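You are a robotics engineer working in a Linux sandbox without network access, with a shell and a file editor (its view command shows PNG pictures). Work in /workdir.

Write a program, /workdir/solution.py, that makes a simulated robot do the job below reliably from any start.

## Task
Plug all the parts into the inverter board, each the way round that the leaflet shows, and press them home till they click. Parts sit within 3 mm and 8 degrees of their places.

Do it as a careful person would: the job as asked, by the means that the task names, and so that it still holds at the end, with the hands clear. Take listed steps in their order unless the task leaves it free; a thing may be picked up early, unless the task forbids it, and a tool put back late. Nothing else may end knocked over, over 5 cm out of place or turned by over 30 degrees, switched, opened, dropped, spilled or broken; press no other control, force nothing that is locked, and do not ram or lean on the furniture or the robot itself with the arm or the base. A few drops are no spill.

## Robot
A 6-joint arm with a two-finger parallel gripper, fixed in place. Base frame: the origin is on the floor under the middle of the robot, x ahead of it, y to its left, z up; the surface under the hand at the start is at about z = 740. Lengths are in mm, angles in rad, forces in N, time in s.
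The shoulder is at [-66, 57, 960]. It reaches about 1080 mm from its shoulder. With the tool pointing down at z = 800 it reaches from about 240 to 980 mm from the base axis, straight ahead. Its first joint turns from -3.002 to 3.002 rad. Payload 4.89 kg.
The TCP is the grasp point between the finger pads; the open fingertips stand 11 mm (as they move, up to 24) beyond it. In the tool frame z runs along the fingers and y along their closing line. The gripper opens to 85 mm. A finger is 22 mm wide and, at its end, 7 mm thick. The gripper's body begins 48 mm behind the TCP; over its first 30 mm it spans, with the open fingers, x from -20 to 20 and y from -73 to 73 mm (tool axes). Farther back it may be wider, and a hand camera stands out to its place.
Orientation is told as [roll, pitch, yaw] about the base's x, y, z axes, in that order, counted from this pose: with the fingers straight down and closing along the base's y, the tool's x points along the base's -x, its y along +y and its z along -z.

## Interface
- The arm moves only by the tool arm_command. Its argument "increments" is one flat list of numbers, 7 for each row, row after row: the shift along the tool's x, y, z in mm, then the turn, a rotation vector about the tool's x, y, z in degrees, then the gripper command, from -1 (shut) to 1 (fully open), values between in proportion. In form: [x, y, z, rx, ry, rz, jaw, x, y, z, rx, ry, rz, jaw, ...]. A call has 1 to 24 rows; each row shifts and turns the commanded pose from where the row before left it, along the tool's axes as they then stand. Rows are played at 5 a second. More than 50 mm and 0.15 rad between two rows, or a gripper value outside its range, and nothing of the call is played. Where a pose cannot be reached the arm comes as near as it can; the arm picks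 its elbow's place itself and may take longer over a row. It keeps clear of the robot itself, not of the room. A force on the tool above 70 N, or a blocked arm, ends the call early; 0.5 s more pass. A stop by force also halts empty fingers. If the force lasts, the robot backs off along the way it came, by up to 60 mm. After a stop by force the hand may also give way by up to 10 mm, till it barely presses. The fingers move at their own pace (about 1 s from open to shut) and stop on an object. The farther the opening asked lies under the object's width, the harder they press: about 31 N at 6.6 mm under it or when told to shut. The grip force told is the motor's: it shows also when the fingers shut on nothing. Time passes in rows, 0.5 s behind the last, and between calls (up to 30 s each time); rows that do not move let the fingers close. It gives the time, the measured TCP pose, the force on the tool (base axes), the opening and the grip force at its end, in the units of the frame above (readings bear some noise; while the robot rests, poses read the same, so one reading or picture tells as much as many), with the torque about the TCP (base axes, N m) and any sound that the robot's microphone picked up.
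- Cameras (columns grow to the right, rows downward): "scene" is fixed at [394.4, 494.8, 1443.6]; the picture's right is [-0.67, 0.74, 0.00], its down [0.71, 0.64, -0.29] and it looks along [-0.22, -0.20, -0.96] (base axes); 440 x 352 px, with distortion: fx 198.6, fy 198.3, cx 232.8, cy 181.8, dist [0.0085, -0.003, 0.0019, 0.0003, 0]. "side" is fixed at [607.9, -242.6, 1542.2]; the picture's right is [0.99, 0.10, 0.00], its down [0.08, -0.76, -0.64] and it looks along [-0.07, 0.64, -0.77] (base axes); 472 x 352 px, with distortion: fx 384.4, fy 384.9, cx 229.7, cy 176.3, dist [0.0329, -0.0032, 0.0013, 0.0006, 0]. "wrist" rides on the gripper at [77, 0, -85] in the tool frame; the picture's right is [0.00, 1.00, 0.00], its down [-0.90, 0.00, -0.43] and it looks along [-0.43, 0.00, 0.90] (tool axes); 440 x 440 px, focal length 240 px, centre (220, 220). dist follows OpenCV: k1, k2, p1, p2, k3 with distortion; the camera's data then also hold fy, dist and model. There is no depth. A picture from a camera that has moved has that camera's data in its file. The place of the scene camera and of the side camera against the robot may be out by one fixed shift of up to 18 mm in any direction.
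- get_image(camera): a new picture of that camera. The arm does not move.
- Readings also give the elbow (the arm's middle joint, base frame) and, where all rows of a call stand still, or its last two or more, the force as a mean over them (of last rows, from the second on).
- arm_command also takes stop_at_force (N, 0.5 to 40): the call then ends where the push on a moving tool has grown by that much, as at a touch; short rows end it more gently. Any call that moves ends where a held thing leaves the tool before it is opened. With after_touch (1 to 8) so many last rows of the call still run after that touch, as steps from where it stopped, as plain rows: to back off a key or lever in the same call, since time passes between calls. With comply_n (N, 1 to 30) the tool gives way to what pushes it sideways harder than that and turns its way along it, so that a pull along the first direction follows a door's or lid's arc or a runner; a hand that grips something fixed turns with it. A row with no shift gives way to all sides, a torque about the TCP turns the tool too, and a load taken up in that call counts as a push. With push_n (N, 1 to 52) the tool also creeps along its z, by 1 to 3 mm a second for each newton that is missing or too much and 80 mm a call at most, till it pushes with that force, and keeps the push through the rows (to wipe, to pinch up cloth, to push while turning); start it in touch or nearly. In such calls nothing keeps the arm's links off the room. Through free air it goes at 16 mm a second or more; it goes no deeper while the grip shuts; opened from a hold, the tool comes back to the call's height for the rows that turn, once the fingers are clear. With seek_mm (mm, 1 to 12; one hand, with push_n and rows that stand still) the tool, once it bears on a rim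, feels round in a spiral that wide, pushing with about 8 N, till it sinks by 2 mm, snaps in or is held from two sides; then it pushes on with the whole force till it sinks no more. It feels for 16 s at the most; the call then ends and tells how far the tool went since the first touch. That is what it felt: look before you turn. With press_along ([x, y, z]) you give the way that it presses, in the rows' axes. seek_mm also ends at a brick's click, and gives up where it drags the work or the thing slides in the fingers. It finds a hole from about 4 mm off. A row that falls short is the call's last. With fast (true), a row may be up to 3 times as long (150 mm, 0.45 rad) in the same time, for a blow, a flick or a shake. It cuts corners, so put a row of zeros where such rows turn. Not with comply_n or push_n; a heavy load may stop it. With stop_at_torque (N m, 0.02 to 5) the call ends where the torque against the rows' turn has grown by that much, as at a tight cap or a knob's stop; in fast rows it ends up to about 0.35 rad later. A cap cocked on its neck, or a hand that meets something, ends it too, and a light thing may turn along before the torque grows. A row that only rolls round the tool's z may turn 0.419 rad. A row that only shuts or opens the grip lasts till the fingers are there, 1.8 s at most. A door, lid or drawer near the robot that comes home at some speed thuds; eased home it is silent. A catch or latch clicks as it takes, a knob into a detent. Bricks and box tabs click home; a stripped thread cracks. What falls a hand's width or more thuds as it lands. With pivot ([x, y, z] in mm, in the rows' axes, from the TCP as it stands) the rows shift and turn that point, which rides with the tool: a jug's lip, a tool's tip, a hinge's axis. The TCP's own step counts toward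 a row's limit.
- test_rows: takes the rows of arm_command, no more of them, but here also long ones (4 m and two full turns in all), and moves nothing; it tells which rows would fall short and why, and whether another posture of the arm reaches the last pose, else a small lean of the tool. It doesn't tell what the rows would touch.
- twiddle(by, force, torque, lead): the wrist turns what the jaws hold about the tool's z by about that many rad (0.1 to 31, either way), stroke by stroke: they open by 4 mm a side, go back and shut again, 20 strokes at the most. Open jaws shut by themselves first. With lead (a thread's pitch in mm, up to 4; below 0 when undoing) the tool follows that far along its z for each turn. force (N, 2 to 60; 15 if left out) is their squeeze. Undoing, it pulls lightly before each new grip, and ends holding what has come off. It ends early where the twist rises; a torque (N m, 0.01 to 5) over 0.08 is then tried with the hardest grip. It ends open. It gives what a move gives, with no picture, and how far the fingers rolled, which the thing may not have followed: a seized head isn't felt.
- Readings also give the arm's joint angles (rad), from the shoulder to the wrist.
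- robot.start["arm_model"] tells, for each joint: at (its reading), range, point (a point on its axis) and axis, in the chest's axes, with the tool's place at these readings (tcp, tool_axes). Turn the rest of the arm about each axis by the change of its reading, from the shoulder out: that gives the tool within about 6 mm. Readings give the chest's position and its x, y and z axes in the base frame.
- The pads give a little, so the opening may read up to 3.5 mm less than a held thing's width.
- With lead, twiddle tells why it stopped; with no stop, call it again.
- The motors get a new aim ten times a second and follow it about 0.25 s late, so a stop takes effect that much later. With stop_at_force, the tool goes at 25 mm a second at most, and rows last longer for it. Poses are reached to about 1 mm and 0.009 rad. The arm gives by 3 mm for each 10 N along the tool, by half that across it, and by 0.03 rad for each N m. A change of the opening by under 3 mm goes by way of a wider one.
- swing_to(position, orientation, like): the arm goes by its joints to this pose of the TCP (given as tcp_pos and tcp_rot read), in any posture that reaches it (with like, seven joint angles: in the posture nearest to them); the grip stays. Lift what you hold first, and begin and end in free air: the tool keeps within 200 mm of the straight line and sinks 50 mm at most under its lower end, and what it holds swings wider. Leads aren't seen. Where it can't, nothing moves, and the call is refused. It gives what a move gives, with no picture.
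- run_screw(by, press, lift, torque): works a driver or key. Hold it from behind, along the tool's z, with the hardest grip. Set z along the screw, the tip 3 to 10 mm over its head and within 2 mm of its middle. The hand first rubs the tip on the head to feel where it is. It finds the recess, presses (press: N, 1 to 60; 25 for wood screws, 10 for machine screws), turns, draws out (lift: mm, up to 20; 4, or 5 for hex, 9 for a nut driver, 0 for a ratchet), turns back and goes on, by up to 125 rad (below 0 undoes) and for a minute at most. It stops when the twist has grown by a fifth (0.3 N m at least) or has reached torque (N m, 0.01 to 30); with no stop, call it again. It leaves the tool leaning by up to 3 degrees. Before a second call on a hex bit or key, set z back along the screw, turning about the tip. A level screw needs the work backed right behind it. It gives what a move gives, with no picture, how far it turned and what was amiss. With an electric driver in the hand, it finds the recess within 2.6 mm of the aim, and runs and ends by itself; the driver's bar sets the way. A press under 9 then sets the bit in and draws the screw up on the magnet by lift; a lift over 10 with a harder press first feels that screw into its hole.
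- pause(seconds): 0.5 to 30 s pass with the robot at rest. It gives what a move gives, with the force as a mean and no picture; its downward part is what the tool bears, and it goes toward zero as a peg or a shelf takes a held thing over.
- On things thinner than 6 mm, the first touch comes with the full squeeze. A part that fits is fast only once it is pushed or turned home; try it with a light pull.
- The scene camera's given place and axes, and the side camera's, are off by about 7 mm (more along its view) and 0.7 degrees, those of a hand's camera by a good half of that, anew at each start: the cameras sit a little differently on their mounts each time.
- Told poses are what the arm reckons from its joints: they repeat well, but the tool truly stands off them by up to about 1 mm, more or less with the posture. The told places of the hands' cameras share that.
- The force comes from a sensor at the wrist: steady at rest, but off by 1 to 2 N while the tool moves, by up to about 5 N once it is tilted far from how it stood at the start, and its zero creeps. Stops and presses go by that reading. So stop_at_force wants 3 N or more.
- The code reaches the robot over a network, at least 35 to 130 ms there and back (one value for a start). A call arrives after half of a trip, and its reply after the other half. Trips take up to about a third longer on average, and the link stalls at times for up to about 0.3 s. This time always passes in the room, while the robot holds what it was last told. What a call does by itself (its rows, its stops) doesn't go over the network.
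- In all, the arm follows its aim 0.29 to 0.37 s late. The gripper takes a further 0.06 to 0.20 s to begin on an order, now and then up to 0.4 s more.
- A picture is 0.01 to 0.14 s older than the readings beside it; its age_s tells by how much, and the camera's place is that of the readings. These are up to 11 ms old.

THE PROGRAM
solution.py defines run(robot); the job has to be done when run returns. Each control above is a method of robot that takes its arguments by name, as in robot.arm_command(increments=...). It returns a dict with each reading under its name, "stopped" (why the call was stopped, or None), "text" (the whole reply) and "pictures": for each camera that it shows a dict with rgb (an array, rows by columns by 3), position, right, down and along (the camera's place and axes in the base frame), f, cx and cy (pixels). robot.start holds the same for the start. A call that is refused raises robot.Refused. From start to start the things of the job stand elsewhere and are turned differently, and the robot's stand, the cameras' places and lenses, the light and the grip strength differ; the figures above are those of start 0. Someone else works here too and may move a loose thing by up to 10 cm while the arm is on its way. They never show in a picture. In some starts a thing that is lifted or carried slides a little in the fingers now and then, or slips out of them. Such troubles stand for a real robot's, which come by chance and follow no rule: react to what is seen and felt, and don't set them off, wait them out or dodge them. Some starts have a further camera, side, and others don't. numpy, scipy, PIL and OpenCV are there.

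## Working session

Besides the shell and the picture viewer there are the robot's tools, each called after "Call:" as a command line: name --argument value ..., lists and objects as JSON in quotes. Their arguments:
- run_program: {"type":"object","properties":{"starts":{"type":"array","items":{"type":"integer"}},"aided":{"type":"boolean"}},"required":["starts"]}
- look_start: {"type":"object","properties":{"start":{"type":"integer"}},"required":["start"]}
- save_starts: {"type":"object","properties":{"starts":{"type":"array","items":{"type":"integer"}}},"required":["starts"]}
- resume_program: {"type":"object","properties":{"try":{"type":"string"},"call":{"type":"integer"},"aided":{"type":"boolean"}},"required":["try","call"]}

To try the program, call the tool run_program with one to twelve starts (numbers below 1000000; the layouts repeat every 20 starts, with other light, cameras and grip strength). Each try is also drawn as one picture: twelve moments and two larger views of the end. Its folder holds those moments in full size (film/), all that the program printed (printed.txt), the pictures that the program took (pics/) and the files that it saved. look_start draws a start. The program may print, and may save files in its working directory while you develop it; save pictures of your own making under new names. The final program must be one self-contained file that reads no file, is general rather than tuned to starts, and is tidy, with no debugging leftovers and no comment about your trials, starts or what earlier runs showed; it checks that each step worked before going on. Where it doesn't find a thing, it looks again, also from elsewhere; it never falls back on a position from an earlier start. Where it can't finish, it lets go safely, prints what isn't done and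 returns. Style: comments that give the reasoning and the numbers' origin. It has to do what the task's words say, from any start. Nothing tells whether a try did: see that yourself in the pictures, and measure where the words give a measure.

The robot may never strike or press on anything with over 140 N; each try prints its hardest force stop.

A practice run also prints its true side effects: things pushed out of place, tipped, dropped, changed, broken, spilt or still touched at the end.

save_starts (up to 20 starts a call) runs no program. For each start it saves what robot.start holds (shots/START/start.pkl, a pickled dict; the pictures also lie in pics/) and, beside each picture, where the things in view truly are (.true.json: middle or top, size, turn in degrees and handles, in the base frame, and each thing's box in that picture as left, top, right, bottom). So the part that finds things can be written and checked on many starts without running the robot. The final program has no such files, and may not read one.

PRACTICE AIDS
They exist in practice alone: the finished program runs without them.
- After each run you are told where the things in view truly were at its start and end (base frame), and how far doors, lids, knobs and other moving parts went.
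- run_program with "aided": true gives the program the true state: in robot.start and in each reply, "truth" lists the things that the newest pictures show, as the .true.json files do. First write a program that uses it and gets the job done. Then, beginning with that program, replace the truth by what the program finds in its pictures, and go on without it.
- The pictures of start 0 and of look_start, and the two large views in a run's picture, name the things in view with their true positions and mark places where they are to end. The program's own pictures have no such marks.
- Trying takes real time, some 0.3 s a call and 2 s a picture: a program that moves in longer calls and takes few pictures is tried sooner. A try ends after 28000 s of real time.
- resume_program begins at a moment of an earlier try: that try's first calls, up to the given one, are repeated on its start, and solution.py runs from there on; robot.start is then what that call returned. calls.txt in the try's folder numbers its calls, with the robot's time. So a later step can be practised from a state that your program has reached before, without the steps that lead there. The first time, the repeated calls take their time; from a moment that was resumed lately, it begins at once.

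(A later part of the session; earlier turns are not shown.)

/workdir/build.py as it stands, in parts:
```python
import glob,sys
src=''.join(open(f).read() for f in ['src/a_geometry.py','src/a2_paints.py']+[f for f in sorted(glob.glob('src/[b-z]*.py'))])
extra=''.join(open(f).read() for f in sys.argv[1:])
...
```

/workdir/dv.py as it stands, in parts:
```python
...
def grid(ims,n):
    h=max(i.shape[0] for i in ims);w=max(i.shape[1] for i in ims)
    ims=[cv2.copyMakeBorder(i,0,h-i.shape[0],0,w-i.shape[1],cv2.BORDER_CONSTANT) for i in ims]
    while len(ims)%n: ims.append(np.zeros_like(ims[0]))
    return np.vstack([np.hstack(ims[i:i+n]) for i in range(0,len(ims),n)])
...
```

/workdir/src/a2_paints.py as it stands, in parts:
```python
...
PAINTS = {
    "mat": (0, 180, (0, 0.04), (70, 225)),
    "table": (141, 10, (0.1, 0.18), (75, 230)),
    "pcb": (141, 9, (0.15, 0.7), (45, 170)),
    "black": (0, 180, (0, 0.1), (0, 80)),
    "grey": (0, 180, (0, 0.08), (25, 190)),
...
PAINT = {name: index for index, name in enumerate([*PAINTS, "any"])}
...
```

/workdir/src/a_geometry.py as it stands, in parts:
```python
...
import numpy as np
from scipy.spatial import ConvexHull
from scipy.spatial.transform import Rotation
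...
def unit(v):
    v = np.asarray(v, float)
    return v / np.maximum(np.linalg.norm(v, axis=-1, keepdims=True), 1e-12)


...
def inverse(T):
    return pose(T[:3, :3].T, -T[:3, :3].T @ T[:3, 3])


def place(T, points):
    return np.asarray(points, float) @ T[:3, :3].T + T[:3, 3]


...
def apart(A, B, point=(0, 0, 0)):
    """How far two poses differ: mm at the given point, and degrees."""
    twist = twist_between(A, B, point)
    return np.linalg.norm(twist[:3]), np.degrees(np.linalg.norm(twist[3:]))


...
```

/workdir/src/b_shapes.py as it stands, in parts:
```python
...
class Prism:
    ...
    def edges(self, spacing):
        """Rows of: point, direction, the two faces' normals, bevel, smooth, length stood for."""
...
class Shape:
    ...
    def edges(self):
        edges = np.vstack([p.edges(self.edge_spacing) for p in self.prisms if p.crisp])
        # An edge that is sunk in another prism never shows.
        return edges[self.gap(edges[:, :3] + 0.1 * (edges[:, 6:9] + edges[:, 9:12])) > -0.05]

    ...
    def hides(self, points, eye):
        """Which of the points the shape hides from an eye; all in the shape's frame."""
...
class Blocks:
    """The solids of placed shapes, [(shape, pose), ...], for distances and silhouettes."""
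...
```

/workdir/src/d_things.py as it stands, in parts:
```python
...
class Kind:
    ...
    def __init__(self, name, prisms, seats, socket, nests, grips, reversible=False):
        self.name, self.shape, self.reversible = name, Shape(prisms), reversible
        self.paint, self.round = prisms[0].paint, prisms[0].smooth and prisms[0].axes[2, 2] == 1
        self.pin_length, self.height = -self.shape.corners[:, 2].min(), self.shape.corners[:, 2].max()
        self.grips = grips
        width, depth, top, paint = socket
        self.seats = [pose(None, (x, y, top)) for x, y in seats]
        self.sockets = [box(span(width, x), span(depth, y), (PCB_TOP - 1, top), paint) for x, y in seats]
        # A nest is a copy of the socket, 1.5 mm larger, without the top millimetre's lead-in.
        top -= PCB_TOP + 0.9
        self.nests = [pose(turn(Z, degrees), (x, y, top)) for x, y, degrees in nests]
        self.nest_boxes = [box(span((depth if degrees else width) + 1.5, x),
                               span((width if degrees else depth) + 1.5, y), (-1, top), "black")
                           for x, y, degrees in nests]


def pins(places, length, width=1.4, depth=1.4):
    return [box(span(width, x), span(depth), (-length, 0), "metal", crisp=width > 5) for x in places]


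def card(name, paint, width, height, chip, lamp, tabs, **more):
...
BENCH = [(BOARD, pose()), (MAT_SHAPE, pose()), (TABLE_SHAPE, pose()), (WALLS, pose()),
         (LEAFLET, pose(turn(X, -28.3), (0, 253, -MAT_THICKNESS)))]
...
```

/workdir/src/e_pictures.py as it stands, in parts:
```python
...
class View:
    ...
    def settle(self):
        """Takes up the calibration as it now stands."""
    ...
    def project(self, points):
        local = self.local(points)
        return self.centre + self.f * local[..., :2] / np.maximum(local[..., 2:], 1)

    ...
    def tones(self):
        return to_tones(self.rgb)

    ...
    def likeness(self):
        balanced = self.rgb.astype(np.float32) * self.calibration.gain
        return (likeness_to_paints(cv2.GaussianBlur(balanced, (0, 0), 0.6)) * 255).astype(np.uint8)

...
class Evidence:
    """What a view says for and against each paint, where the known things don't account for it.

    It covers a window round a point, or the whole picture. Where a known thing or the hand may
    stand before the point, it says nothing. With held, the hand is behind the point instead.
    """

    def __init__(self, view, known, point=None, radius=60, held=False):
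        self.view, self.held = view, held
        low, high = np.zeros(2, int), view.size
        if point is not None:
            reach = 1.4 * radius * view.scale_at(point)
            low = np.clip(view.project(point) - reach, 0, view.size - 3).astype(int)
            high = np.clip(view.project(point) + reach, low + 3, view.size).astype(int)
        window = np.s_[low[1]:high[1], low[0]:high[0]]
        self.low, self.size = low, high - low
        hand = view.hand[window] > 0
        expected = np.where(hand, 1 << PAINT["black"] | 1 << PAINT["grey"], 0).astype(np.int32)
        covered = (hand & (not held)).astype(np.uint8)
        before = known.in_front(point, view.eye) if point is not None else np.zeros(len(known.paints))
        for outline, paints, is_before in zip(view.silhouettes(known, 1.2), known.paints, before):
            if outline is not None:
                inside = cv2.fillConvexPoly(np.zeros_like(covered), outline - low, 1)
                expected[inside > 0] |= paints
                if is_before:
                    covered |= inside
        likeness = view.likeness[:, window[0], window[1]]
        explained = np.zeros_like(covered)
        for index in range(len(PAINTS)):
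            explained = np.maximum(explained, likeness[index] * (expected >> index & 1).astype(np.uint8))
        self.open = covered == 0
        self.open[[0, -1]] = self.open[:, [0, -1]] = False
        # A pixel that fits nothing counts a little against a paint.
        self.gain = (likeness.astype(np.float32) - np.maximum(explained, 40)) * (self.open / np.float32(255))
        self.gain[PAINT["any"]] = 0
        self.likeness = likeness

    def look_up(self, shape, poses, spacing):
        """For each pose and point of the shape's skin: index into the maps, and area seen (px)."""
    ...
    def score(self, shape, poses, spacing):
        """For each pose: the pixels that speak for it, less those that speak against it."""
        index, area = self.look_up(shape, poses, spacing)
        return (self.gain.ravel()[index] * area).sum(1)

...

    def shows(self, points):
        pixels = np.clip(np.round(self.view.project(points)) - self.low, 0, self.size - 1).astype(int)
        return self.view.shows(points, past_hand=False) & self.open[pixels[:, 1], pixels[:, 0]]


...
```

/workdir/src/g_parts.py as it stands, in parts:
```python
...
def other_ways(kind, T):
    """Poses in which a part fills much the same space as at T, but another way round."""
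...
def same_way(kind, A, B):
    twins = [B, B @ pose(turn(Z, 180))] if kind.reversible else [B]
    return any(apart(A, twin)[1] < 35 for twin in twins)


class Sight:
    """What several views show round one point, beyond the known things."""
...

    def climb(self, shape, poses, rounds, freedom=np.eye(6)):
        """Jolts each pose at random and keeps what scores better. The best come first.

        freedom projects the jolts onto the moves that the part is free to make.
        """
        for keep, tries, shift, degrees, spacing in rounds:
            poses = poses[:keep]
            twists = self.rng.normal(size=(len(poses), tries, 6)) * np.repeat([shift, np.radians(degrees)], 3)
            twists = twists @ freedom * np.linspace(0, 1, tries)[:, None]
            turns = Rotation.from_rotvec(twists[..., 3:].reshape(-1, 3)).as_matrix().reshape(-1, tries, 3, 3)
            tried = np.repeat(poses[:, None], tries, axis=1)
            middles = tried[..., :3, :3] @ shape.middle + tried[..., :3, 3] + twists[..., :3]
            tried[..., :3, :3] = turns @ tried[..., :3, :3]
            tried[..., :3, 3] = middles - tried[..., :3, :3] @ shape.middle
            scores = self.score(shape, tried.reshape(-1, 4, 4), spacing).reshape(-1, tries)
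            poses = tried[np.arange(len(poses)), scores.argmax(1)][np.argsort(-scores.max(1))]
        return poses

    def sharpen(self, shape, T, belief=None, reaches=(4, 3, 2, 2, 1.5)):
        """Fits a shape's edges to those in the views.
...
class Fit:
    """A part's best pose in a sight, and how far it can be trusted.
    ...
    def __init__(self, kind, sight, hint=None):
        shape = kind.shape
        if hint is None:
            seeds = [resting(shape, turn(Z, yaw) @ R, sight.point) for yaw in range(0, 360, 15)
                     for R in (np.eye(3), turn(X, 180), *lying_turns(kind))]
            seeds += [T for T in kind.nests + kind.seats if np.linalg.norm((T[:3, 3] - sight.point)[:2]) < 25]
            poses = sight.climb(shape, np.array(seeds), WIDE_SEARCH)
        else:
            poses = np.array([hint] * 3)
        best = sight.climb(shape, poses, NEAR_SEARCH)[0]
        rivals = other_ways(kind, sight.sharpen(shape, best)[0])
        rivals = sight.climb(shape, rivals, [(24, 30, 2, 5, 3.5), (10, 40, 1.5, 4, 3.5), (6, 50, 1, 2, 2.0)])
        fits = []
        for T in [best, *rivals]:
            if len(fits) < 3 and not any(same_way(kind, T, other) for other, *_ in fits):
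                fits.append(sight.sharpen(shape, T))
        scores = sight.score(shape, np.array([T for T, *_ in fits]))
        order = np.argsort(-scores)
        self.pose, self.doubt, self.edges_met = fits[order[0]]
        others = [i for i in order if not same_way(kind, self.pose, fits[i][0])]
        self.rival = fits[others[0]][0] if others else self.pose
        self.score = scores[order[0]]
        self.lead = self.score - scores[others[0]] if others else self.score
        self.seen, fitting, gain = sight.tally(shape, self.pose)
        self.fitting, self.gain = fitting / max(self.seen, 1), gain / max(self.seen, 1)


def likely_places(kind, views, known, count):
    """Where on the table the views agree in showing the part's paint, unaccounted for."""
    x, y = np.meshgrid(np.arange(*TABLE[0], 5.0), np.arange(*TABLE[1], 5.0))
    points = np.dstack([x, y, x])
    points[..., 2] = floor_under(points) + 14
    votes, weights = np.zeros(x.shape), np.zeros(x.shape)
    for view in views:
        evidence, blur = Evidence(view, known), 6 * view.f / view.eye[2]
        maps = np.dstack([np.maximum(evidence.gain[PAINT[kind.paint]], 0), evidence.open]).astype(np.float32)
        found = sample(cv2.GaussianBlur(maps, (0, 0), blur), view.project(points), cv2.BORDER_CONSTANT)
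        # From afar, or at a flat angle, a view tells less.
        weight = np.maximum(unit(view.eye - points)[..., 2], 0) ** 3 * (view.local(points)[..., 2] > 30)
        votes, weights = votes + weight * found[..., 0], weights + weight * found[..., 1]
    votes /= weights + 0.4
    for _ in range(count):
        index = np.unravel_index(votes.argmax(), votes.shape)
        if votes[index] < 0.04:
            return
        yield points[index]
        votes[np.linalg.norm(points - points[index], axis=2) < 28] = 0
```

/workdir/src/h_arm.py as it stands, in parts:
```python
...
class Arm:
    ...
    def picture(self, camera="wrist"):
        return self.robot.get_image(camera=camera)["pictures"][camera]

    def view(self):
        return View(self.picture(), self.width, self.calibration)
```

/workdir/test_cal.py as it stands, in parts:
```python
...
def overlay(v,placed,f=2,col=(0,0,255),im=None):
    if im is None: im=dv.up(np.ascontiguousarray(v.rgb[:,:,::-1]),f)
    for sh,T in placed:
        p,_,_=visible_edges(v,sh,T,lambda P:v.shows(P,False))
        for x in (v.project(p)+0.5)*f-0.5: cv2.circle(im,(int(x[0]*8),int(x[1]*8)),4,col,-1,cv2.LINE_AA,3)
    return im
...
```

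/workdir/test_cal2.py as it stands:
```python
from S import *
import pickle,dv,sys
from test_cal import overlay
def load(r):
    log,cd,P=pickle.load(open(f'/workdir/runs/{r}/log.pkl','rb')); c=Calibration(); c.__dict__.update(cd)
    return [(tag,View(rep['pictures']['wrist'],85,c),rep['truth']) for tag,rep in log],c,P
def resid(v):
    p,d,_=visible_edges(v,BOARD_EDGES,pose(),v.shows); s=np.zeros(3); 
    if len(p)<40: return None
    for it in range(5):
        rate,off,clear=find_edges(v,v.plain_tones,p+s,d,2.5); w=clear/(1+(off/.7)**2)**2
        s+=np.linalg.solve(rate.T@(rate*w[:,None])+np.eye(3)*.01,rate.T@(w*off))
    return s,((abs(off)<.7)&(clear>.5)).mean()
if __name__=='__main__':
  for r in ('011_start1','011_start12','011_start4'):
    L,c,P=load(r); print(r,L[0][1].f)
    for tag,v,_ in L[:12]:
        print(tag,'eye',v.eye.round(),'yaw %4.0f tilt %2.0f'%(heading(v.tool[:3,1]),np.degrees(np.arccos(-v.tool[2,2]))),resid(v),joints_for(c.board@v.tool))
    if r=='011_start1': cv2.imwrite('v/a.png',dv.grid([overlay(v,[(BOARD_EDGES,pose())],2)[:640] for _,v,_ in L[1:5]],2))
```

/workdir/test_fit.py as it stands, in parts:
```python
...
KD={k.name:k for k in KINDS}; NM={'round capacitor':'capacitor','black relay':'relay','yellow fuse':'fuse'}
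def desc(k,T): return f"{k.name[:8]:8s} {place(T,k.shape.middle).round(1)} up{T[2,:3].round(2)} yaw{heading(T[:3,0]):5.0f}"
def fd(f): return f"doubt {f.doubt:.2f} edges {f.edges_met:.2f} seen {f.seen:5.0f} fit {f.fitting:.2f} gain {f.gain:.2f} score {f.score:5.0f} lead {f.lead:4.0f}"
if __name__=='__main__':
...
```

```bash
cd /workdir && export OMP_NUM_THREADS=1 && python3 - <<'EOF'
s=open('src/e_pictures.py').read()
s=s.replace('''                if is_before:
''','''                if is_before or paints == 1 << PAINT["any"]:
''')
s=s.replace('''    It covers a window round a point, or the whole picture. Where a known thing or the hand may
    stand before the point, it says nothing. With held, the hand is behind the point instead.''','''    It covers a window round a point, or the whole picture. Where a known thing or the hand may
    stand before the point, it says nothing; nor where a thing of any colour shows, such as the
    leaflet with its pictures of parts. With held, the hand is behind the point instead.''')
open('src/e_pictures.py','w').write(s)
EOF
python3 test_fit.py 011_start1 011_start12 011_start4 | grep -E "FALSE|gate|011" | cut -c1-170
cat > test_fit2.py <<'EOF'
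from test_fit import *
ims=[]; allfits={}
for r in sys.argv[1:]:
    L,c,P=load(r); cd,found=pickle.load(open(f'/tmp/{r}.pkl','rb')); c.__dict__.update(cd); [v.settle() for _,v,_ in L]; rng=np.random.default_rng(0); print(r); allfits[r]=[]
    for tag in dict.fromkeys(t for t,_,_ in L[12:]):
        if 'inverter' in tag[0]: continue
        k=KD[NM.get(tag[0],tag[0])]; p=np.array(tag[1]); W=[v for t,v,_ in L if t==tag]
        known=Blocks(BENCH+[(KD[n].shape,T) for n,T in found if np.linalg.norm(place(T,KD[n].shape.middle)-p)>14])
        t=time.time(); f=Fit(k,Sight(W,known,p,rng)); t=time.time()-t; f2=Fit(k,Sight(W[:2],known,p,rng))
        print(desc(k,f.pose),fd(f),'%.1fs'%t,'| 2 views',np.round(apart(f.pose,f2.pose,k.shape.middle),1),'%.2f %.0f'%(f2.doubt,f2.lead)); allfits[r].append((tag,k.name,f.pose))
        for v in W:
            im=overlay(v,[(k.shape,f.pose)],2); x=(v.project(p)*2).astype(int); ims.append(cv2.getRectSubPix(im,(150,150),x.tolist()))
pickle.dump(allfits,open('/tmp/allfits.pkl','wb'))
cv2.imwrite('v/a.png',dv.grid(ims,9))
EOF
python3 test_fit2.py 011_start1 011_start12 011_start4 | cut -c1-170
```

```text
011_start1 0.7282579246816581 [685.72 331.44 745.92]
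gate dri [-269.9  116.5   23.4] up[-0.01  0.09  1.  ] yaw    2 3 doubt 0.62 edges 0.53 seen   705 fit 0.65 gain 0.18 score   127 lead   67 err 3 
gate dri [-206.9  115.7   25.3] up[-0.99  0.14  0.  ] yaw   96 4 doubt 0.79 edges 0.31 seen  1311 fit 0.60 gain 0.02 score    29 lead   48 err 7 
gate dri [200.2 114.6  22.3] up[0.03 0.05 1.  ] yaw   -0 4 doubt 0.43 edges 0.60 seen  1359 fit 0.73 gain 0.28 score   384 lead  129 err 4 
gate dri [270.1 114.   20.7] up[0.02 0.03 1.  ] yaw   -1 4 doubt 0.44 edges 0.63 seen   913 fit 0.71 gain 0.35 score   318 lead   21 err 5 
current  [ 44.3 189.8  18.9] up[-0.12  0.44  0.89] yaw   75 4 doubt 0.76 edges 0.26 seen  1272 fit 0.26 gain -0.06 score   -78 lead    3 err 59 FALSE
ring cho [-151.9  169.7    6.6] up[ 0.9  -0.36  0.24] yaw -140 4 doubt 0.99 edges 0.18 seen  2307 fit 0.40 gain 0.05 score   105 lead  176 err 468 FALSE
green te [14.4  2.4 -1.3] up[ 1.   -0.05 -0.03] yaw  -76 4 doubt 1.36 edges 0.29 seen  1462 fit 0.43 gain -0.41 score  -602 lead    7 err 294 FALSE
orange t [-110.8  -72.5   39.6] up[-0.   -0.44 -0.9 ] yaw -172 4 doubt 0.46 edges 0.49 seen   841 fit 0.53 gain -0.13 score  -110 lead    4 err 64 FALSE
capacito [ 43.2 182.9  33.5] up[0.07 0.13 0.99] yaw   -4 4 doubt 1.21 edges 0.41 seen  1975 fit 0.83 gain 0.52 score  1026 lead   70 err 10 FALSE
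011_start12 0.8234165067178503 [615.24 405.17 746.44]
gate dri [-269.5  115.7   22.3] up[-0.01  0.07  1.  ] yaw    3 4 doubt 0.50 edges 0.54 seen  1166 fit 0.72 gain 0.24 score   276 lead   99 err 4 
gate dri [-200.4  115.4   22. ] up[-0.01  0.06  1.  ] yaw    1 4 doubt 0.45 edges 0.64 seen  1246 fit 0.71 gain 0.20 score   251 lead   41 err 4 
gate dri [200.4 115.1  22.6] up[0.03 0.07 1.  ] yaw   -1 4 doubt 0.43 edges 0.68 seen  1417 fit 0.77 gain 0.38 score   544 lead  105 err 3 
gate dri [269.9 114.9  23. ] up[-0.01  0.06  1.  ] yaw    0 4 doubt 0.42 edges 0.66 seen  1231 fit 0.82 gain 0.47 score   583 lead  104 err 4 
current  [-423.4   99.6   12.2] up[0.12 0.13 0.98] yaw -172 2 doubt 0.53 edges 0.37 seen  1434 fit 0.32 gain 0.16 score   229 lead    3 err 581 FALSE
ring cho [-229.4  162.7   12.1] up[ 0.89 -0.29  0.35] yaw   47 4 doubt 0.52 edges 0.30 seen  2325 fit 0.45 gain 0.21 score   489 lead   50 err 652 FALSE
011_start4 0.8292073018254563 [ 570.19 -199.85  746.78]
gate dri [-269.2  115.4   21.3] up[0.07 0.07 0.99] yaw   -1 4 doubt 0.55 edges 0.58 seen  1486 fit 0.69 gain 0.16 score   245 lead   12 err 3 
gate dri [-200.3  115.3   22.3] up[-0.    0.05  1.  ] yaw    2 4 doubt 0.39 edges 0.65 seen  1403 fit 0.72 gain 0.18 score   256 lead   36 err 2 
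gate dri [200.1 115.2  22.3] up[0.   0.06 1.  ] yaw   -1 4 doubt 0.42 edges 0.68 seen  1213 fit 0.75 gain 0.33 score   396 lead   16 err 2 
gate dri [270.  115.   21.7] up[-0.01  0.06  1.  ] yaw   -0 4 doubt 0.44 edges 0.62 seen  1351 fit 0.77 gain 0.35 score   473 lead   65 err 3 
ring cho [-235.2  206.1   27.4] up[0.45 0.17 0.88] yaw  137 4 doubt 1.42 edges 0.35 seen   901 fit 0.41 gain 0.09 score    82 lead   84 err 633 FALSE
011_start1
capacito [-431.7   25.3   14.3] up[-0.01 -0.    1.  ] yaw -148 doubt 0.19 edges 0.76 seen  9681 fit 0.80 gain 0.60 score  5843 lead 1101 0.8s | 2 views [0.3 0.6] 0.21 878
fuse     [-386.   -61.2    4. ] up[0.01 1.   0.04] yaw -151 doubt 0.19 edges 0.66 seen  4743 fit 0.65 gain 0.39 score  1852 lead  363 0.4s | 2 views [  0.1 179.4] 0.28 22
capacito [-284.7  168.2   22.5] up[ 0.   -0.01  1.  ] yaw   44 doubt 0.24 edges 0.56 seen  9518 fit 0.73 gain 0.28 score  2623 lead  663 0.5s | 2 views [0.3 1.2] 0.23 514
gate dri [-270.   115.5   22.3] up[0.02 0.05 1.  ] yaw    1 doubt 0.21 edges 0.50 seen  4504 fit 0.76 gain 0.40 score  1814 lead  121 0.5s | 2 views [ 5.7 88.4] 0.33 60
orange t [-170.5  -74.    14.6] up[-0.02 -0.    1.  ] yaw  -45 doubt 0.19 edges 0.80 seen  3660 fit 0.76 gain 0.61 score  2221 lead   43 0.5s | 2 views [0.6 1.7] 0.25 41
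fuse     [-149.3  163.1    4.1] up[-0.01  1.    0.09] yaw  137 doubt 0.23 edges 0.68 seen  4835 fit 0.78 gain 0.58 score  2790 lead  230 0.3s | 2 views [  0.3 179.3] 0.25
current  [ -1.5 152.4   6.5] up[-0.01  1.    0.02] yaw   68 doubt 0.24 edges 0.76 seen  5750 fit 0.83 gain 0.64 score  3691 lead   42 0.5s | 2 views [0.8 5.9] 0.52 40
capacito [ 46.6 188.8  21.7] up[ 0.01 -0.02  1.  ] yaw  116 doubt 0.24 edges 0.50 seen  8712 fit 0.77 gain 0.32 score  2772 lead  651 0.5s | 2 views [ 4.4 18.9] 0.68 281
relay    [ 190.7 -107.8   17.2] up[0.01 0.01 1.  ] yaw  134 doubt 0.19 edges 0.67 seen  6139 fit 0.91 gain 0.46 score  2843 lead  192 0.5s | 2 views [0.3 1. ] 0.24 127
control  [209.5 -20.8  25.9] up[0.01 0.05 1.  ] yaw   -0 doubt 0.22 edges 0.56 seen  7493 fit 0.64 gain 0.37 score  2794 lead  862 0.7s | 2 views [0.6 1. ] 0.21 692
green te [234.  194.9  14. ] up[-0.    0.01  1.  ] yaw  -97 doubt 0.18 edges 0.67 seen  5184 fit 0.86 gain 0.67 score  3491 lead  113 0.5s | 2 views [  0.8 178.4] 0.27 60
ring cho [314.7 195.9   8.9] up[ 0.   -1.   -0.06] yaw -117 doubt 0.19 edges 0.75 seen  6894 fit 0.89 gain 0.70 score  4801 lead 1529 0.7s | 2 views [0.2 0.6] 0.20 871
011_start12
capacito [-423.4  111.6   -5.3] up[0.94 0.28 0.2 ] yaw  121 doubt 0.65 edges 0.14 seen 10617 fit 0.68 gain -0.04 score  -376 lead  550 0.5s | 2 views [  8.3 171. ] 0.79 8
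gate dri [-270.   114.    22.5] up[0.01 0.04 1.  ] yaw   -0 doubt 0.15 edges 0.70 seen  6057 fit 0.83 gain 0.51 score  3113 lead  641 0.4s | 2 views [0.1 0.3] 0.18 365
orange t [-254.   -65.4   14.9] up[ 0.01 -0.02  1.  ] yaw   86 doubt 0.15 edges 0.82 seen  5007 fit 0.85 gain 0.69 score  3477 lead  142 0.3s | 2 views [0.1 0.9] 0.19 97
fuse     [-241.8  162.7    4.2] up[-0.01  1.    0.06] yaw -100 doubt 0.15 edges 0.79 seen  5825 fit 0.78 gain 0.59 score  3437 lead  791 0.3s | 2 views [0.2 0.6] 0.23 459
fuse     [-205.9  164.6    4.3] up[ 0.01 -1.    0.05] yaw   87 doubt 0.15 edges 0.77 seen  6281 fit 0.85 gain 0.63 score  3979 lead  737 0.3s | 2 views [  0.4 179.9] 0.20
capacito [-204.8 -108.2   22.6] up[-0.01 -0.01  1.  ] yaw  177 doubt 0.15 edges 0.82 seen 13195 fit 0.86 gain 0.54 score  7062 lead 1997 0.5s | 2 views [0.1 0.2] 0.17 139
relay    [ -64.9 -150.3    6.8] up[ 1. -0. -0.] yaw -126 doubt 0.12 edges 0.82 seen  9452 fit 0.89 gain 0.69 score  6538 lead   91 0.3s | 2 views [  6.4 169.8] 0.34 28
capacito [ 30.4 130.5  22.6] up[0.01 0.   1.  ] yaw    6 doubt 0.18 edges 0.76 seen 11529 fit 0.83 gain 0.45 score  5186 lead 1275 0.5s | 2 views [2.2 3.1] 0.35 723
current  [155.  140.6   7.4] up[-0.    1.   -0.01] yaw  -64 doubt 0.21 edges 0.86 seen  6110 fit 0.87 gain 0.69 score  4201 lead   39 0.3s | 2 views [0.3 0.8] 0.29 20
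green te [193.  -78.3  15. ] up[-0.01 -0.01  1.  ] yaw -175 doubt 0.13 edges 0.79 seen  7053 fit 0.78 gain 0.59 score  4193 lead  234 0.3s | 2 views [0.1 1.2] 0.21 154
control  [210.3 -21.2  26.1] up[0.01 0.05 1.  ] yaw   -0 doubt 0.17 edges 0.60 seen  9507 fit 0.89 gain 0.54 score  5140 lead 1644 0.4s | 2 views [0.2 0.6] 0.19 1308
ring cho [410.8  51.7   5.6] up[-0.13 -0.97 -0.19] yaw  -74 doubt 0.18 edges 0.77 seen  6975 fit 0.89 gain 0.66 score  4603 lead 1139 0.4s | 2 views [  0.3 180. ] 0.29 79
011_start4
capacito [-377.2 -166.2   15. ] up[-0.   -0.01  1.  ] yaw -171 doubt 0.19 edges 0.85 seen  9151 fit 0.82 gain 0.64 score  5860 lead  712 0.4s | 2 views [0.2 0.4] 0.21 733
orange t [-293.2  156.2   15.1] up[-0.   -0.02  1.  ] yaw  174 doubt 0.14 edges 0.81 seen  4543 fit 0.75 gain 0.58 score  2632 lead   43 0.3s | 2 views [0.1 0.5] 0.20 97
gate dri [-270.1  114.8   22.8] up[0.01 0.06 1.  ] yaw   -1 doubt 0.19 edges 0.69 seen  4550 fit 0.83 gain 0.50 score  2254 lead  857 0.3s | 2 views [0.5 1.2] 0.27 372
fuse     [-249.4  206.5    4. ] up[ 0.01 -1.    0.05] yaw  -35 doubt 0.20 edges 0.76 seen  4169 fit 0.91 gain 0.67 score  2778 lead  281 0.3s | 2 views [  0.1 179.8] 0.21
capacito [-229.9 -147.3    7.2] up[0.98 0.21 0.01] yaw    6 doubt 0.17 edges 0.73 seen 10421 fit 0.86 gain 0.66 score  6930 lead  630 0.5s | 2 views [0.2 1.4] 0.21 387
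fuse     [-180.9  -78.7    4.2] up[0.01 1.   0.05] yaw  -36 doubt 0.17 edges 0.76 seen  6124 fit 0.93 gain 0.76 score  4631 lead  887 0.3s | 2 views [0.3 0.8] 0.21 704
capacito [ -4.7 201.   22.4] up[0.01 0.01 1.  ] yaw   16 doubt 0.18 edges 0.77 seen 10122 fit 0.85 gain 0.47 score  4758 lead  971 0.5s | 2 views [0.3 1.1] 0.26 257
relay    [ 72.1 172.8  17.5] up[ 0.   -0.01  1.  ] yaw  127 doubt 0.14 edges 0.87 seen  7493 fit 0.91 gain 0.43 score  3212 lead  303 0.3s | 2 views [0.8 0.8] 0.24 262
green te [158.9  53.8  14.7] up[ 0.01 -0.01  1.  ] yaw   89 doubt 0.15 edges 0.82 seen  5580 fit 0.88 gain 0.71 score  3942 lead  118 0.3s | 2 views [0.1 0.1] 0.20 70
control  [209.9 -20.9  25.8] up[0.   0.04 1.  ] yaw    0 doubt 0.15 edges 0.59 seen  9559 fit 0.89 gain 0.58 score  5565 lead 1340 0.4s | 2 views [0.4 0.4] 0.30 1099
current  [ 294.6 -101.3    6.8] up[-0.01  1.   -0.01] yaw -112 doubt 0.21 edges 0.85 seen  5802 fit 0.88 gain 0.69 score  4028 lead   59 0.3s | 2 views [0.1 1.2] 0.25 21
ring cho [355.8 -19.6   9.2] up[ 0.   -1.   -0.06] yaw  153 doubt 0.16 edges 0.76 seen  7803 fit 0.86 gain 0.64 score  4996 lead 1413 0.4s | 2 views [0.6 2.6] 0.25 704
```

```bash
cd /workdir && export OMP_NUM_THREADS=1 && cat > dbg.py <<'EOF'
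from test_fit import *
A=pickle.load(open('/tmp/allfits.pkl','rb')); ims=[]
for r in A:
    L,c,P=load(r); cd,found=pickle.load(open(f'/tmp/{r}.pkl','rb')); c.__dict__.update(cd); [v.settle() for _,v,_ in L]
    for tag,n,T in A[r]:
        if n.split()[0] in ('green','orange','relay','current') and (r!='011_start4' or n[0] in 'oc'):
            for t,v,_ in L:
                if t==tag:
                    im=dv.up(np.ascontiguousarray(v.rgb[:,:,::-1]),3); x=(v.project(place(T,KD[n].shape.middle))*3).astype(int); ims.append(cv2.getRectSubPix(im,(220,220),x.tolist()))
cv2.imwrite('v/a.png',dv.grid(ims,6))
EOF
python3 dbg.py
```

```text
(no output)
```

View /workdir/v/a.png

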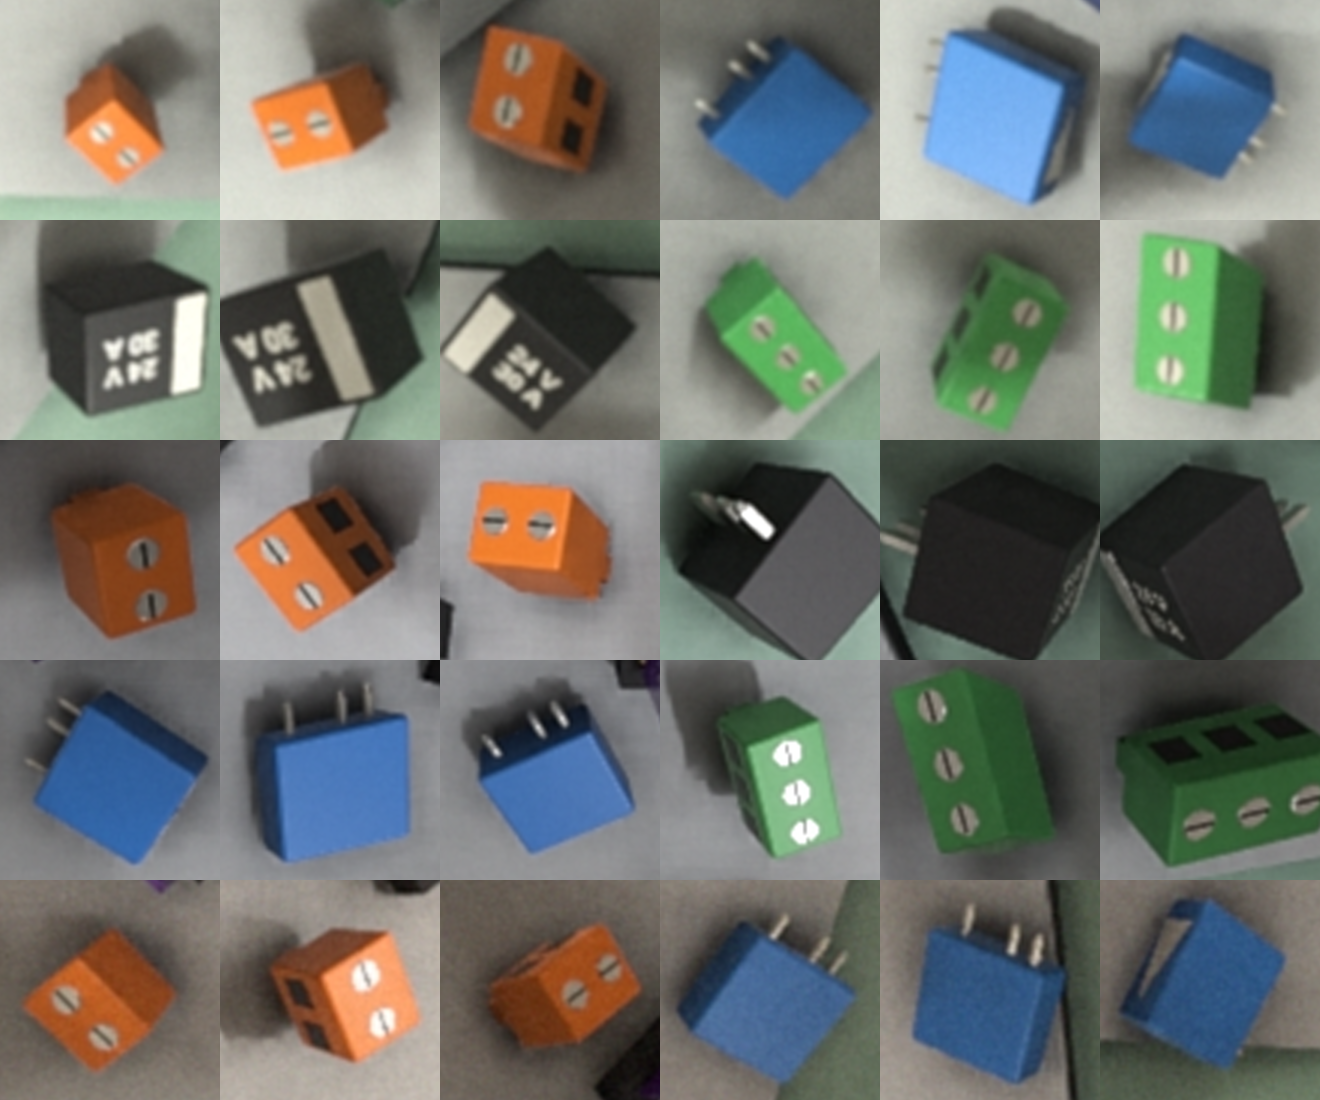

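```bash
cd /workdir && export OMP_NUM_THREADS=1 && python3 - <<'EOF'
s=open('src/e_pictures.py').read()
s=s.replace('''    def shows(self, points):
        pixels = np.clip''','''    def marks_met(self, kind, T):
        """Pixels of a part's marks that stand out from the face they are on, less those that don't."""
        skin, _ = kind.shape.skin(1.2)
        index, area = (a[0] for a in self.look_up(kind.shape, T[None], 1.2))
        row, column = np.divmod(index % self.open.size, self.size[0])
        colours = np.log(self.view.tones[row + self.low[1], column + self.low[0]] + 12)
        toward = unit(place(inverse(T), self.view.eye) - kind.shape.middle)
        seen, total = (area > 0) & self.open[row, column], 0.0
        for normal in (*np.eye(3), *-np.eye(3)):
            face = seen & (skin[:, 3:6] @ normal > 0.7)
            plain, marked = face & (skin[:, 7] == PAINT[kind.paint]), face & kind.marked
            if normal @ toward > 0.2 and plain.sum() > 20:
                # The faintest mark, a blurred wire hole, is 0.8 off in these logarithms; grain 0.1.
                contrast = np.linalg.norm(colours[marked] - np.median(colours[plain], axis=0), axis=1)
                total += area[marked] @ np.clip((contrast - 0.4) / 0.25, -1, 1)
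        return total

    def shows(self, points):
        pixels = np.clip''')
open('src/e_pictures.py','w').write(s)
s=open('src/d_things.py').read()
s=s.replace('''for x, y, degrees in nests]


def pins''','''for x, y, degrees in nests]

    @functools.cached_property
    def marked(self):
        """Which points of the body's fine skin differ from its main paint."""
        skin, _ = self.shape.skin(1.2)
        return (skin[:, 2] > 0) & ~np.isin(skin[:, 7], (PAINT[self.paint], PAINT["any"]))


def pins''')
open('src/d_things.py','w').write(s)
s=open('src/g_parts.py').read()
a=s.index("        rivals = other_ways("); b=s.index("        self.seen, fitting")
s=s[:a]+'''        rivals = other_ways(kind, sight.sharpen(shape, best)[0])
        rivals = sight.climb(shape, rivals, [(24, 30, 2, 4, 3.5), (24, 30, 1, 2, 3.5)])
        fits = []
        for T in [best, *rivals[np.argsort(-sight.merits(kind, rivals))]]:
            if len(fits) < 4 and not any(same_way(kind, T, other) for other, *_ in fits):
                fits.append(sight.sharpen(shape, T))
        merits = sight.merits(kind, np.array([T for T, *_ in fits]))
        first, *others = np.argsort(-merits)
        self.pose, self.doubt, self.edges_met = fits[first]
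        second = next((i for i in others if not same_way(kind, self.pose, fits[i][0])), first)
        self.rival, self.lead = fits[second][0], merits[first] - merits[second]
'''+s[b:]
s=s.replace('''    def climb(self''','''    def merits(self, kind, poses):
        """Rates the ways round. Scores within 3 % of the best are as good: then the marks decide."""
        scores = self.score(kind.shape, poses)
        marks = [sum(e.marks_met(kind, T) for e in self.evidence) for T in poses]
        return marks - 0.5 * np.maximum(scores.max() - 0.03 * abs(scores.max()) - scores, 0)

    def climb(self''')
s=s.replace('''def likely_places''','''def telling(kind, A, B, toward):
    """How well the marks tell two poses of a part apart, seen from each direction (0 to 1)."""
    marks, seen = kind.shape.skin(1.2)[0][kind.marked], np.zeros(len(toward))
    for one, other in ((A, B), (B, A)):
        lone = KDTree(place(other, marks[:, :3])).query(place(one, marks[:, :3]))[0] > 1.5
        seen += np.maximum(toward @ one[:3, :3] @ marks[lone, 3:6].T - 0.15, 0) @ marks[lone, 6]
    return seen / (seen.max() + 1)


def likely_places''')
open('src/g_parts.py','w').write(s)
s=open('src/a_geometry.py').read()
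s=s.replace("import ConvexHull","import KDTree")
open('src/a_geometry.py','w').write(s)
s=open('test_fit.py').read()
s=s.replace(" score {f.score:5.0f}","")
open('test_fit.py','w').write(s)
EOF
python3 test_fit2.py 011_start1 011_start12 011_start4 | cut -c1-170
cat > stats.py <<'EOF'
from test_fit import *
A=pickle.load(open('/tmp/allfits.pkl','rb')); D={}
for r in A:
    L,c,P=load(r); cd,found=pickle.load(open(f'/tmp/{r}.pkl','rb')); c.__dict__.update(cd); [v.settle() for _,v,_ in L]
    for tag,n,T in A[r][r=='011_start12':]:
        sh=KD[n].shape; skin,_=sh.skin(2.0); inner=KDTree(sh.edges[:,:3]).query(skin[:,:3])[0]>1.7
        for t,v,_ in L:
            if t!=tag: continue
            eye=place(inverse(T),v.eye); d=unit(eye-sh.middle); ok=inner&(skin[:,3:6]@d>0.3)&~sh.hides(skin[:,:3]+0.7*skin[:,3:6],eye)&v.shows(place(T,skin[:,:3]))&(skin[:,2]>(2 if 'card' in n else -99))
            x=v.project(place(T,skin[ok,:3])).round().astype(int); col=cv2.GaussianBlur(v.rgb,(0,0),0.6)[x[:,1],x[:,0]]*c.gain; lk=v.likeness[skin[ok,7].astype(int),x[:,1],x[:,0]]/255
            for pn,i in PAINT.items():
                m=skin[ok,7]==i
                if m.any() and pn!='any': D.setdefault(pn,{}).setdefault(r,[]).append(np.c_[col[m],lk[m]])
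for n in D:
    for r,c in D[n].items():
        c=np.vstack(c); L=c[:,:3].max(1)+1e-3; a=c[:,0]-(c[:,1]+c[:,2])/2; b=(c[:,1]-c[:,2])*.866; m=np.hypot(a,b); h0=PAINTS[n][0]
        dh=(np.degrees(np.arctan2(b,a))-h0+180)%360-180
        print(f'{n:7s}{r[9:]:3s} lk {c[:,3].mean():.2f} dhue',np.percentile(dh,[5,20,50,80,95]).round(),'sat',np.percentile(m/L,[3,10,50,90,97]),'val',np.percentile(L,[3,10,50,90,97]).round())
EOF
python3 stats.py
```

```text
011_start1
capacito [-431.7   25.3   14.3] up[-0.01 -0.    1.  ] yaw -148 doubt 0.19 edges 0.76 seen  9681 fit 0.80 gain 0.60 lead 1009 1.1s | 2 views [0.2 0.4] 0.21 909
fuse     [-386.   -61.2    4. ] up[0.01 1.   0.04] yaw -151 doubt 0.19 edges 0.67 seen  4744 fit 0.65 gain 0.39 lead  140 0.5s | 2 views [  0.1 179.3] 0.28 126
capacito [-284.5  167.9   22.2] up[ 0.   -0.02  1.  ] yaw   45 doubt 0.22 edges 0.56 seen  9496 fit 0.74 gain 0.28 lead 1375 0.5s | 2 views [0.9 1.9] 0.25 1143
gate dri [-270.1  115.5   22.4] up[0.01 0.05 1.  ] yaw    1 doubt 0.22 edges 0.50 seen  4503 fit 0.76 gain 0.41 lead  105 0.7s | 2 views [ 10.6 178. ] 0.25 86
orange t [-170.5  -74.    14.7] up[-0.02 -0.    1.  ] yaw  -44 doubt 0.17 edges 0.79 seen  3664 fit 0.76 gain 0.60 lead  150 0.5s | 2 views [0.8 2.5] 0.25 38
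fuse     [-149.3  163.1    4.1] up[ 0.   -1.    0.09] yaw  -43 doubt 0.22 edges 0.70 seen  4839 fit 0.79 gain 0.58 lead   65 0.3s | 2 views [0.3 0.8] 0.25 22
current  [ -1.6 152.4   6.5] up[-0.03  1.    0.01] yaw   69 doubt 0.26 edges 0.73 seen  5720 fit 0.84 gain 0.65 lead    2 0.6s | 2 views [1.  6.5] 0.48 34
capacito [ 46.7 188.9  22.6] up[ 0.01 -0.01  1.  ] yaw  116 doubt 0.20 edges 0.57 seen  8765 fit 0.78 gain 0.32 lead  715 0.5s | 2 views [ 7.5 70.6] 0.73 93
relay    [ 190.8 -107.7   17.1] up[0.01 0.   1.  ] yaw  135 doubt 0.19 edges 0.68 seen  6166 fit 0.92 gain 0.47 lead  957 0.7s | 2 views [0.5 1.9] 0.24 749
control  [209.3 -20.7  24.6] up[0.   0.04 1.  ] yaw    0 doubt 0.19 edges 0.49 seen  7339 fit 0.69 gain 0.43 lead  390 1.0s | 2 views [  9.  179.8] 0.25 253
green te [234.  194.8  14.1] up[-0.    0.01  1.  ] yaw  -97 doubt 0.18 edges 0.68 seen  5189 fit 0.86 gain 0.67 lead  206 0.6s | 2 views [  0.9 178.8] 0.28 1
ring cho [314.8 195.9   9. ] up[ 0.   -1.   -0.06] yaw -117 doubt 0.19 edges 0.75 seen  6895 fit 0.89 gain 0.70 lead 1036 1.0s | 2 views [  0.2 179.6] 0.20 536
011_start12
capacito [-417.7  111.3   -4.1] up[-0.28 -0.93 -0.24] yaw   83 doubt 1.81 edges 0.14 seen 10589 fit 0.27 gain -0.45 lead    2 0.4s | 2 views [ 8.7 95.4] 0.57 22
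gate dri [-270.   114.    22.5] up[0.01 0.04 1.  ] yaw   -0 doubt 0.15 edges 0.71 seen  6048 fit 0.84 gain 0.52 lead  365 0.3s | 2 views [ 5.8 90. ] 0.23 41
orange t [-254.   -65.4   14.9] up[ 0.   -0.02  1.  ] yaw   87 doubt 0.15 edges 0.82 seen  5030 fit 0.85 gain 0.69 lead  319 0.3s | 2 views [0.1 0.7] 0.19 246
fuse     [-241.8  162.7    4.2] up[-0.01  1.    0.06] yaw  -99 doubt 0.15 edges 0.79 seen  5825 fit 0.78 gain 0.59 lead  350 0.3s | 2 views [  0.2 179.8] 0.23 211
fuse     [-205.9  164.6    4.3] up[ 0.01 -1.    0.05] yaw   87 doubt 0.15 edges 0.76 seen  6280 fit 0.85 gain 0.64 lead  342 0.3s | 2 views [  0.4 180. ] 0.20 228
capacito [-204.8 -108.2   22.6] up[-0.01 -0.01  1.  ] yaw  177 doubt 0.15 edges 0.82 seen 13196 fit 0.86 gain 0.54 lead 2181 0.4s | 2 views [0.1 0.2] 0.17 2143
relay    [ -64.9 -150.3    6.8] up[ 1. -0. -0.] yaw -128 doubt 0.12 edges 0.82 seen  9451 fit 0.89 gain 0.69 lead  191 0.4s | 2 views [0.3 1.1] 0.17 58
capacito [ 30.4 130.5  22.6] up[0.01 0.01 1.  ] yaw    6 doubt 0.19 edges 0.77 seen 11531 fit 0.83 gain 0.45 lead 1271 0.5s | 2 views [  4.1 110.9] 0.67 113
current  [155.  140.6   7.4] up[-0.   -1.   -0.01] yaw  116 doubt 0.21 edges 0.86 seen  6144 fit 0.86 gain 0.68 lead    0 0.3s | 2 views [  0.3 179.3] 0.29 0
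green te [193.1 -78.3  15. ] up[-0.01 -0.01  1.  ] yaw -175 doubt 0.13 edges 0.80 seen  7051 fit 0.78 gain 0.59 lead  482 0.3s | 2 views [0.1 0.3] 0.20 221
control  [210.  -21.1  26.1] up[0.   0.05 1.  ] yaw   -0 doubt 0.17 edges 0.60 seen  9499 fit 0.89 gain 0.54 lead 3496 0.4s | 2 views [0.2 0.2] 0.19 2220
ring cho [410.9  51.7   5.6] up[ 0.13  0.97 -0.18] yaw  107 doubt 0.18 edges 0.77 seen  6970 fit 0.90 gain 0.66 lead  735 0.4s | 2 views [  0.2 179.8] 0.28 369
011_start4
capacito [-377.2 -166.2   15. ] up[-0.   -0.01  1.  ] yaw -171 doubt 0.19 edges 0.85 seen  9151 fit 0.82 gain 0.64 lead 1243 0.4s | 2 views [0.2 0.4] 0.21 1141
orange t [-293.2  156.2   15.1] up[-0.   -0.02  1.  ] yaw  174 doubt 0.13 edges 0.81 seen  4545 fit 0.75 gain 0.58 lead  198 0.3s | 2 views [0.2 0.6] 0.20 233
gate dri [-270.2  115.    22.8] up[-0.    0.07  1.  ] yaw   -1 doubt 0.19 edges 0.68 seen  4536 fit 0.83 gain 0.50 lead  730 0.3s | 2 views [0.3 0.8] 0.30 227
fuse     [-249.4  206.5    4. ] up[-0.01  1.    0.05] yaw  145 doubt 0.20 edges 0.77 seen  4161 fit 0.91 gain 0.67 lead   85 0.3s | 2 views [0.5 2.8] 0.28 0
capacito [-230.  -147.3    7.1] up[0.98 0.22 0.  ] yaw    4 doubt 0.17 edges 0.74 seen 10419 fit 0.86 gain 0.66 lead  918 0.5s | 2 views [0.2 2.3] 0.22 558
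fuse     [-180.9  -78.7    4.2] up[-0.01 -1.    0.05] yaw  144 doubt 0.17 edges 0.76 seen  6123 fit 0.93 gain 0.76 lead  379 0.3s | 2 views [  0.2 179.9] 0.21 319
capacito [ -4.7 201.   22.4] up[0.01 0.01 1.  ] yaw   16 doubt 0.18 edges 0.77 seen 10127 fit 0.85 gain 0.47 lead 1480 0.5s | 2 views [0.3 0.8] 0.26 693
relay    [ 72.1 172.8  17.5] up[-0.   -0.02  1.  ] yaw  126 doubt 0.14 edges 0.87 seen  7497 fit 0.91 gain 0.42 lead  979 0.4s | 2 views [0.2 0.5] 0.19 684
green te [158.9  53.8  14.7] up[ 0.01 -0.01  1.  ] yaw   89 doubt 0.15 edges 0.82 seen  5581 fit 0.88 gain 0.71 lead  335 0.4s | 2 views [0.1 0.2] 0.20 260
control  [209.9 -20.9  25.8] up[0.   0.03 1.  ] yaw    0 doubt 0.15 edges 0.60 seen  9557 fit 0.89 gain 0.58 lead 2514 0.5s | 2 views [0.3 0.6] 0.30 2045
current  [ 294.6 -101.3    6.8] up[-0.01  1.   -0.01] yaw -112 doubt 0.21 edges 0.85 seen  5801 fit 0.88 gain 0.69 lead   72 0.4s | 2 views [0.1 1.2] 0.25 0
ring cho [355.8 -19.6   9.2] up[ 0.   -1.   -0.06] yaw  153 doubt 0.16 edges 0.75 seen  7803 fit 0.86 gain 0.64 lead  966 0.5s | 2 views [0.4 1.8] 0.23 422
white  1   lk 0.99 dhue [-136.  -77.   34.   38.   40.] sat [0.01 0.01 0.07 0.1  0.11] val [ 99. 102. 189. 226. 234.]
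white  12  lk 0.96 dhue [38. 58. 59. 66. 77.] sat [0.03 0.05 0.07 0.08 0.09] val [ 78.  86.  95. 217. 253.]
white  4   lk 1.00 dhue [25. 34. 39. 49. 66.] sat [0.01 0.02 0.05 0.07 0.08] val [ 88.  95. 196. 219. 226.]
metal  1   lk 1.00 dhue [-110. -109.   37.   41.   44.] sat [0.04 0.05 0.09 0.12 0.13] val [136. 139. 174. 236. 236.]
metal  12  lk 0.98 dhue [33. 36. 39. 43. 54.] sat [0.01 0.01 0.09 0.12 0.13] val [ 83. 120. 169. 259. 259.]
metal  4   lk 0.99 dhue [-147. -140.   39.   45.  117.] sat [0.03 0.05 0.09 0.17 0.19] val [ 73.  81. 181. 242. 248.]
navy   1   lk 0.64 dhue [-8.  9. 12. 17. 28.] sat [0.05 0.05 0.22 0.39 0.48] val [ 61.  71. 111. 222. 235.]
navy   12  lk 0.85 dhue [ 5. 10. 11. 14. 17.] sat [0.05 0.12 0.39 0.44 0.46] val [ 64.  67.  98. 139. 211.]
navy   4   lk 0.74 dhue [-78. -32. -17.  -4.  11.] sat [0.07 0.1  0.2  0.31 0.39] val [ 34.  38.  45.  95. 117.]
yellow 1   lk 0.71 dhue [-3. -2.  1.  9. 12.] sat [0.41 0.46 0.67 0.73 0.75] val [ 81. 110. 204. 226. 226.]
yellow 12  lk 0.84 dhue [-4. -3. -2.  0.  1.] sat [0.38 0.44 0.68 0.74 0.75] val [ 88. 104. 193. 245. 254.]
yellow 4   lk 0.97 dhue [-3. -2.  0.  1.  2.] sat [0.53 0.64 0.71 0.75 0.77] val [ 84. 105. 171. 228. 233.]
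black  1   lk 0.81 dhue [-92. -12.  35. 103. 128.] sat [0.01 0.01 0.06 0.26 0.53] val [ 23.  27.  40.  86. 125.]
black  12  lk 0.86 dhue [-94. -41.  14. 103. 131.] sat [0.01 0.01 0.06 0.17 0.32] val [18. 23. 35. 92. 97.]
black  4   lk 0.84 dhue [-77. -15.  18.  47.  89.] sat [0.01 0.02 0.06 0.27 0.44] val [18. 24. 36. 54. 82.]
purple 1   lk 0.79 dhue [-4. -1.  2.  7. 29.] sat [0.11 0.16 0.28 0.62 0.66] val [27. 35. 70. 87. 93.]
purple 12  lk 0.92 dhue [ 1.  3.  6.  8. 20.] sat [0.15 0.25 0.38 0.64 0.68] val [24. 38. 69. 85. 91.]
purple 4   lk 0.89 dhue [ 3.  6.  8. 12. 25.] sat [0.2  0.29 0.4  0.64 0.69] val [31. 39. 65. 75. 84.]
orange 1   lk 0.89 dhue [-5. -3. -1.  0.  2.] sat [0.35 0.44 0.6  0.68 0.7 ] val [ 82.  87. 108. 224. 225.]
orange 12  lk 1.00 dhue [-2. -1. -1.  0.  3.] sat [0.57 0.63 0.67 0.71 0.72] val [ 88.  95. 135. 244. 246.]
orange 4   lk 0.90 dhue [-5. -3. -1.  0.  1.] sat [0.42 0.46 0.67 0.71 0.73] val [ 89.  96. 121. 175. 233.]
blue   1   lk 0.94 dhue [-3. -2. -1. -0.  1.] sat [0.3  0.44 0.55 0.6  0.6 ] val [ 69.  86. 136. 227. 230.]
blue   12  lk 0.93 dhue [-2. -2. -1.  0.  2.] sat [0.35 0.45 0.52 0.6  0.61] val [ 53.  65. 171. 189. 191.]
blue   4   lk 0.94 dhue [-3. -2. -1.  0.  1.] sat [0.3  0.46 0.56 0.59 0.6 ] val [ 62.  72. 132. 153. 158.]
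red    1   lk 0.67 dhue [-0.  1.  2.  4.  8.] sat [0.27 0.3  0.5  0.77 0.81] val [ 35.  46.  86. 114. 118.]
red    12  lk 0.98 dhue [-1.  0.  1.  2.  5.] sat [0.47 0.51 0.62 0.83 0.92] val [38. 53. 81. 87. 96.]
red    4   lk 0.98 dhue [-0.  1.  2.  3.  6.] sat [0.5  0.59 0.65 0.74 0.9 ] val [37. 50. 69. 78. 83.]
green  1   lk 0.99 dhue [-4. -1. -0.  1.  3.] sat [0.37 0.41 0.44 0.47 0.48] val [ 77.  81. 105. 176. 178.]
green  12  lk 0.94 dhue [-4. -2. -1.  0.  1.] sat [0.28 0.3  0.45 0.49 0.5 ] val [ 52.  57.  80. 116. 192.]
green  4   lk 0.99 dhue [-7. -5. -2. -0.  1.] sat [0.35 0.37 0.45 0.48 0.49] val [ 52.  59.  79. 138. 140.]
copper 1   lk 0.99 dhue [-6. -2.  3.  7.  9.] sat [0.47 0.53 0.6  0.64 0.67] val [ 93. 105. 131. 173. 185.]
copper 12  lk 0.98 dhue [-6. -2.  3.  7. 10.] sat [0.45 0.53 0.61 0.68 0.71] val [ 93. 104. 135. 165. 189.]
copper 4   lk 0.97 dhue [-6. -2.  3.  7. 10.] sat [0.42 0.44 0.6  0.66 0.71] val [ 98. 106. 133. 169. 180.]
```

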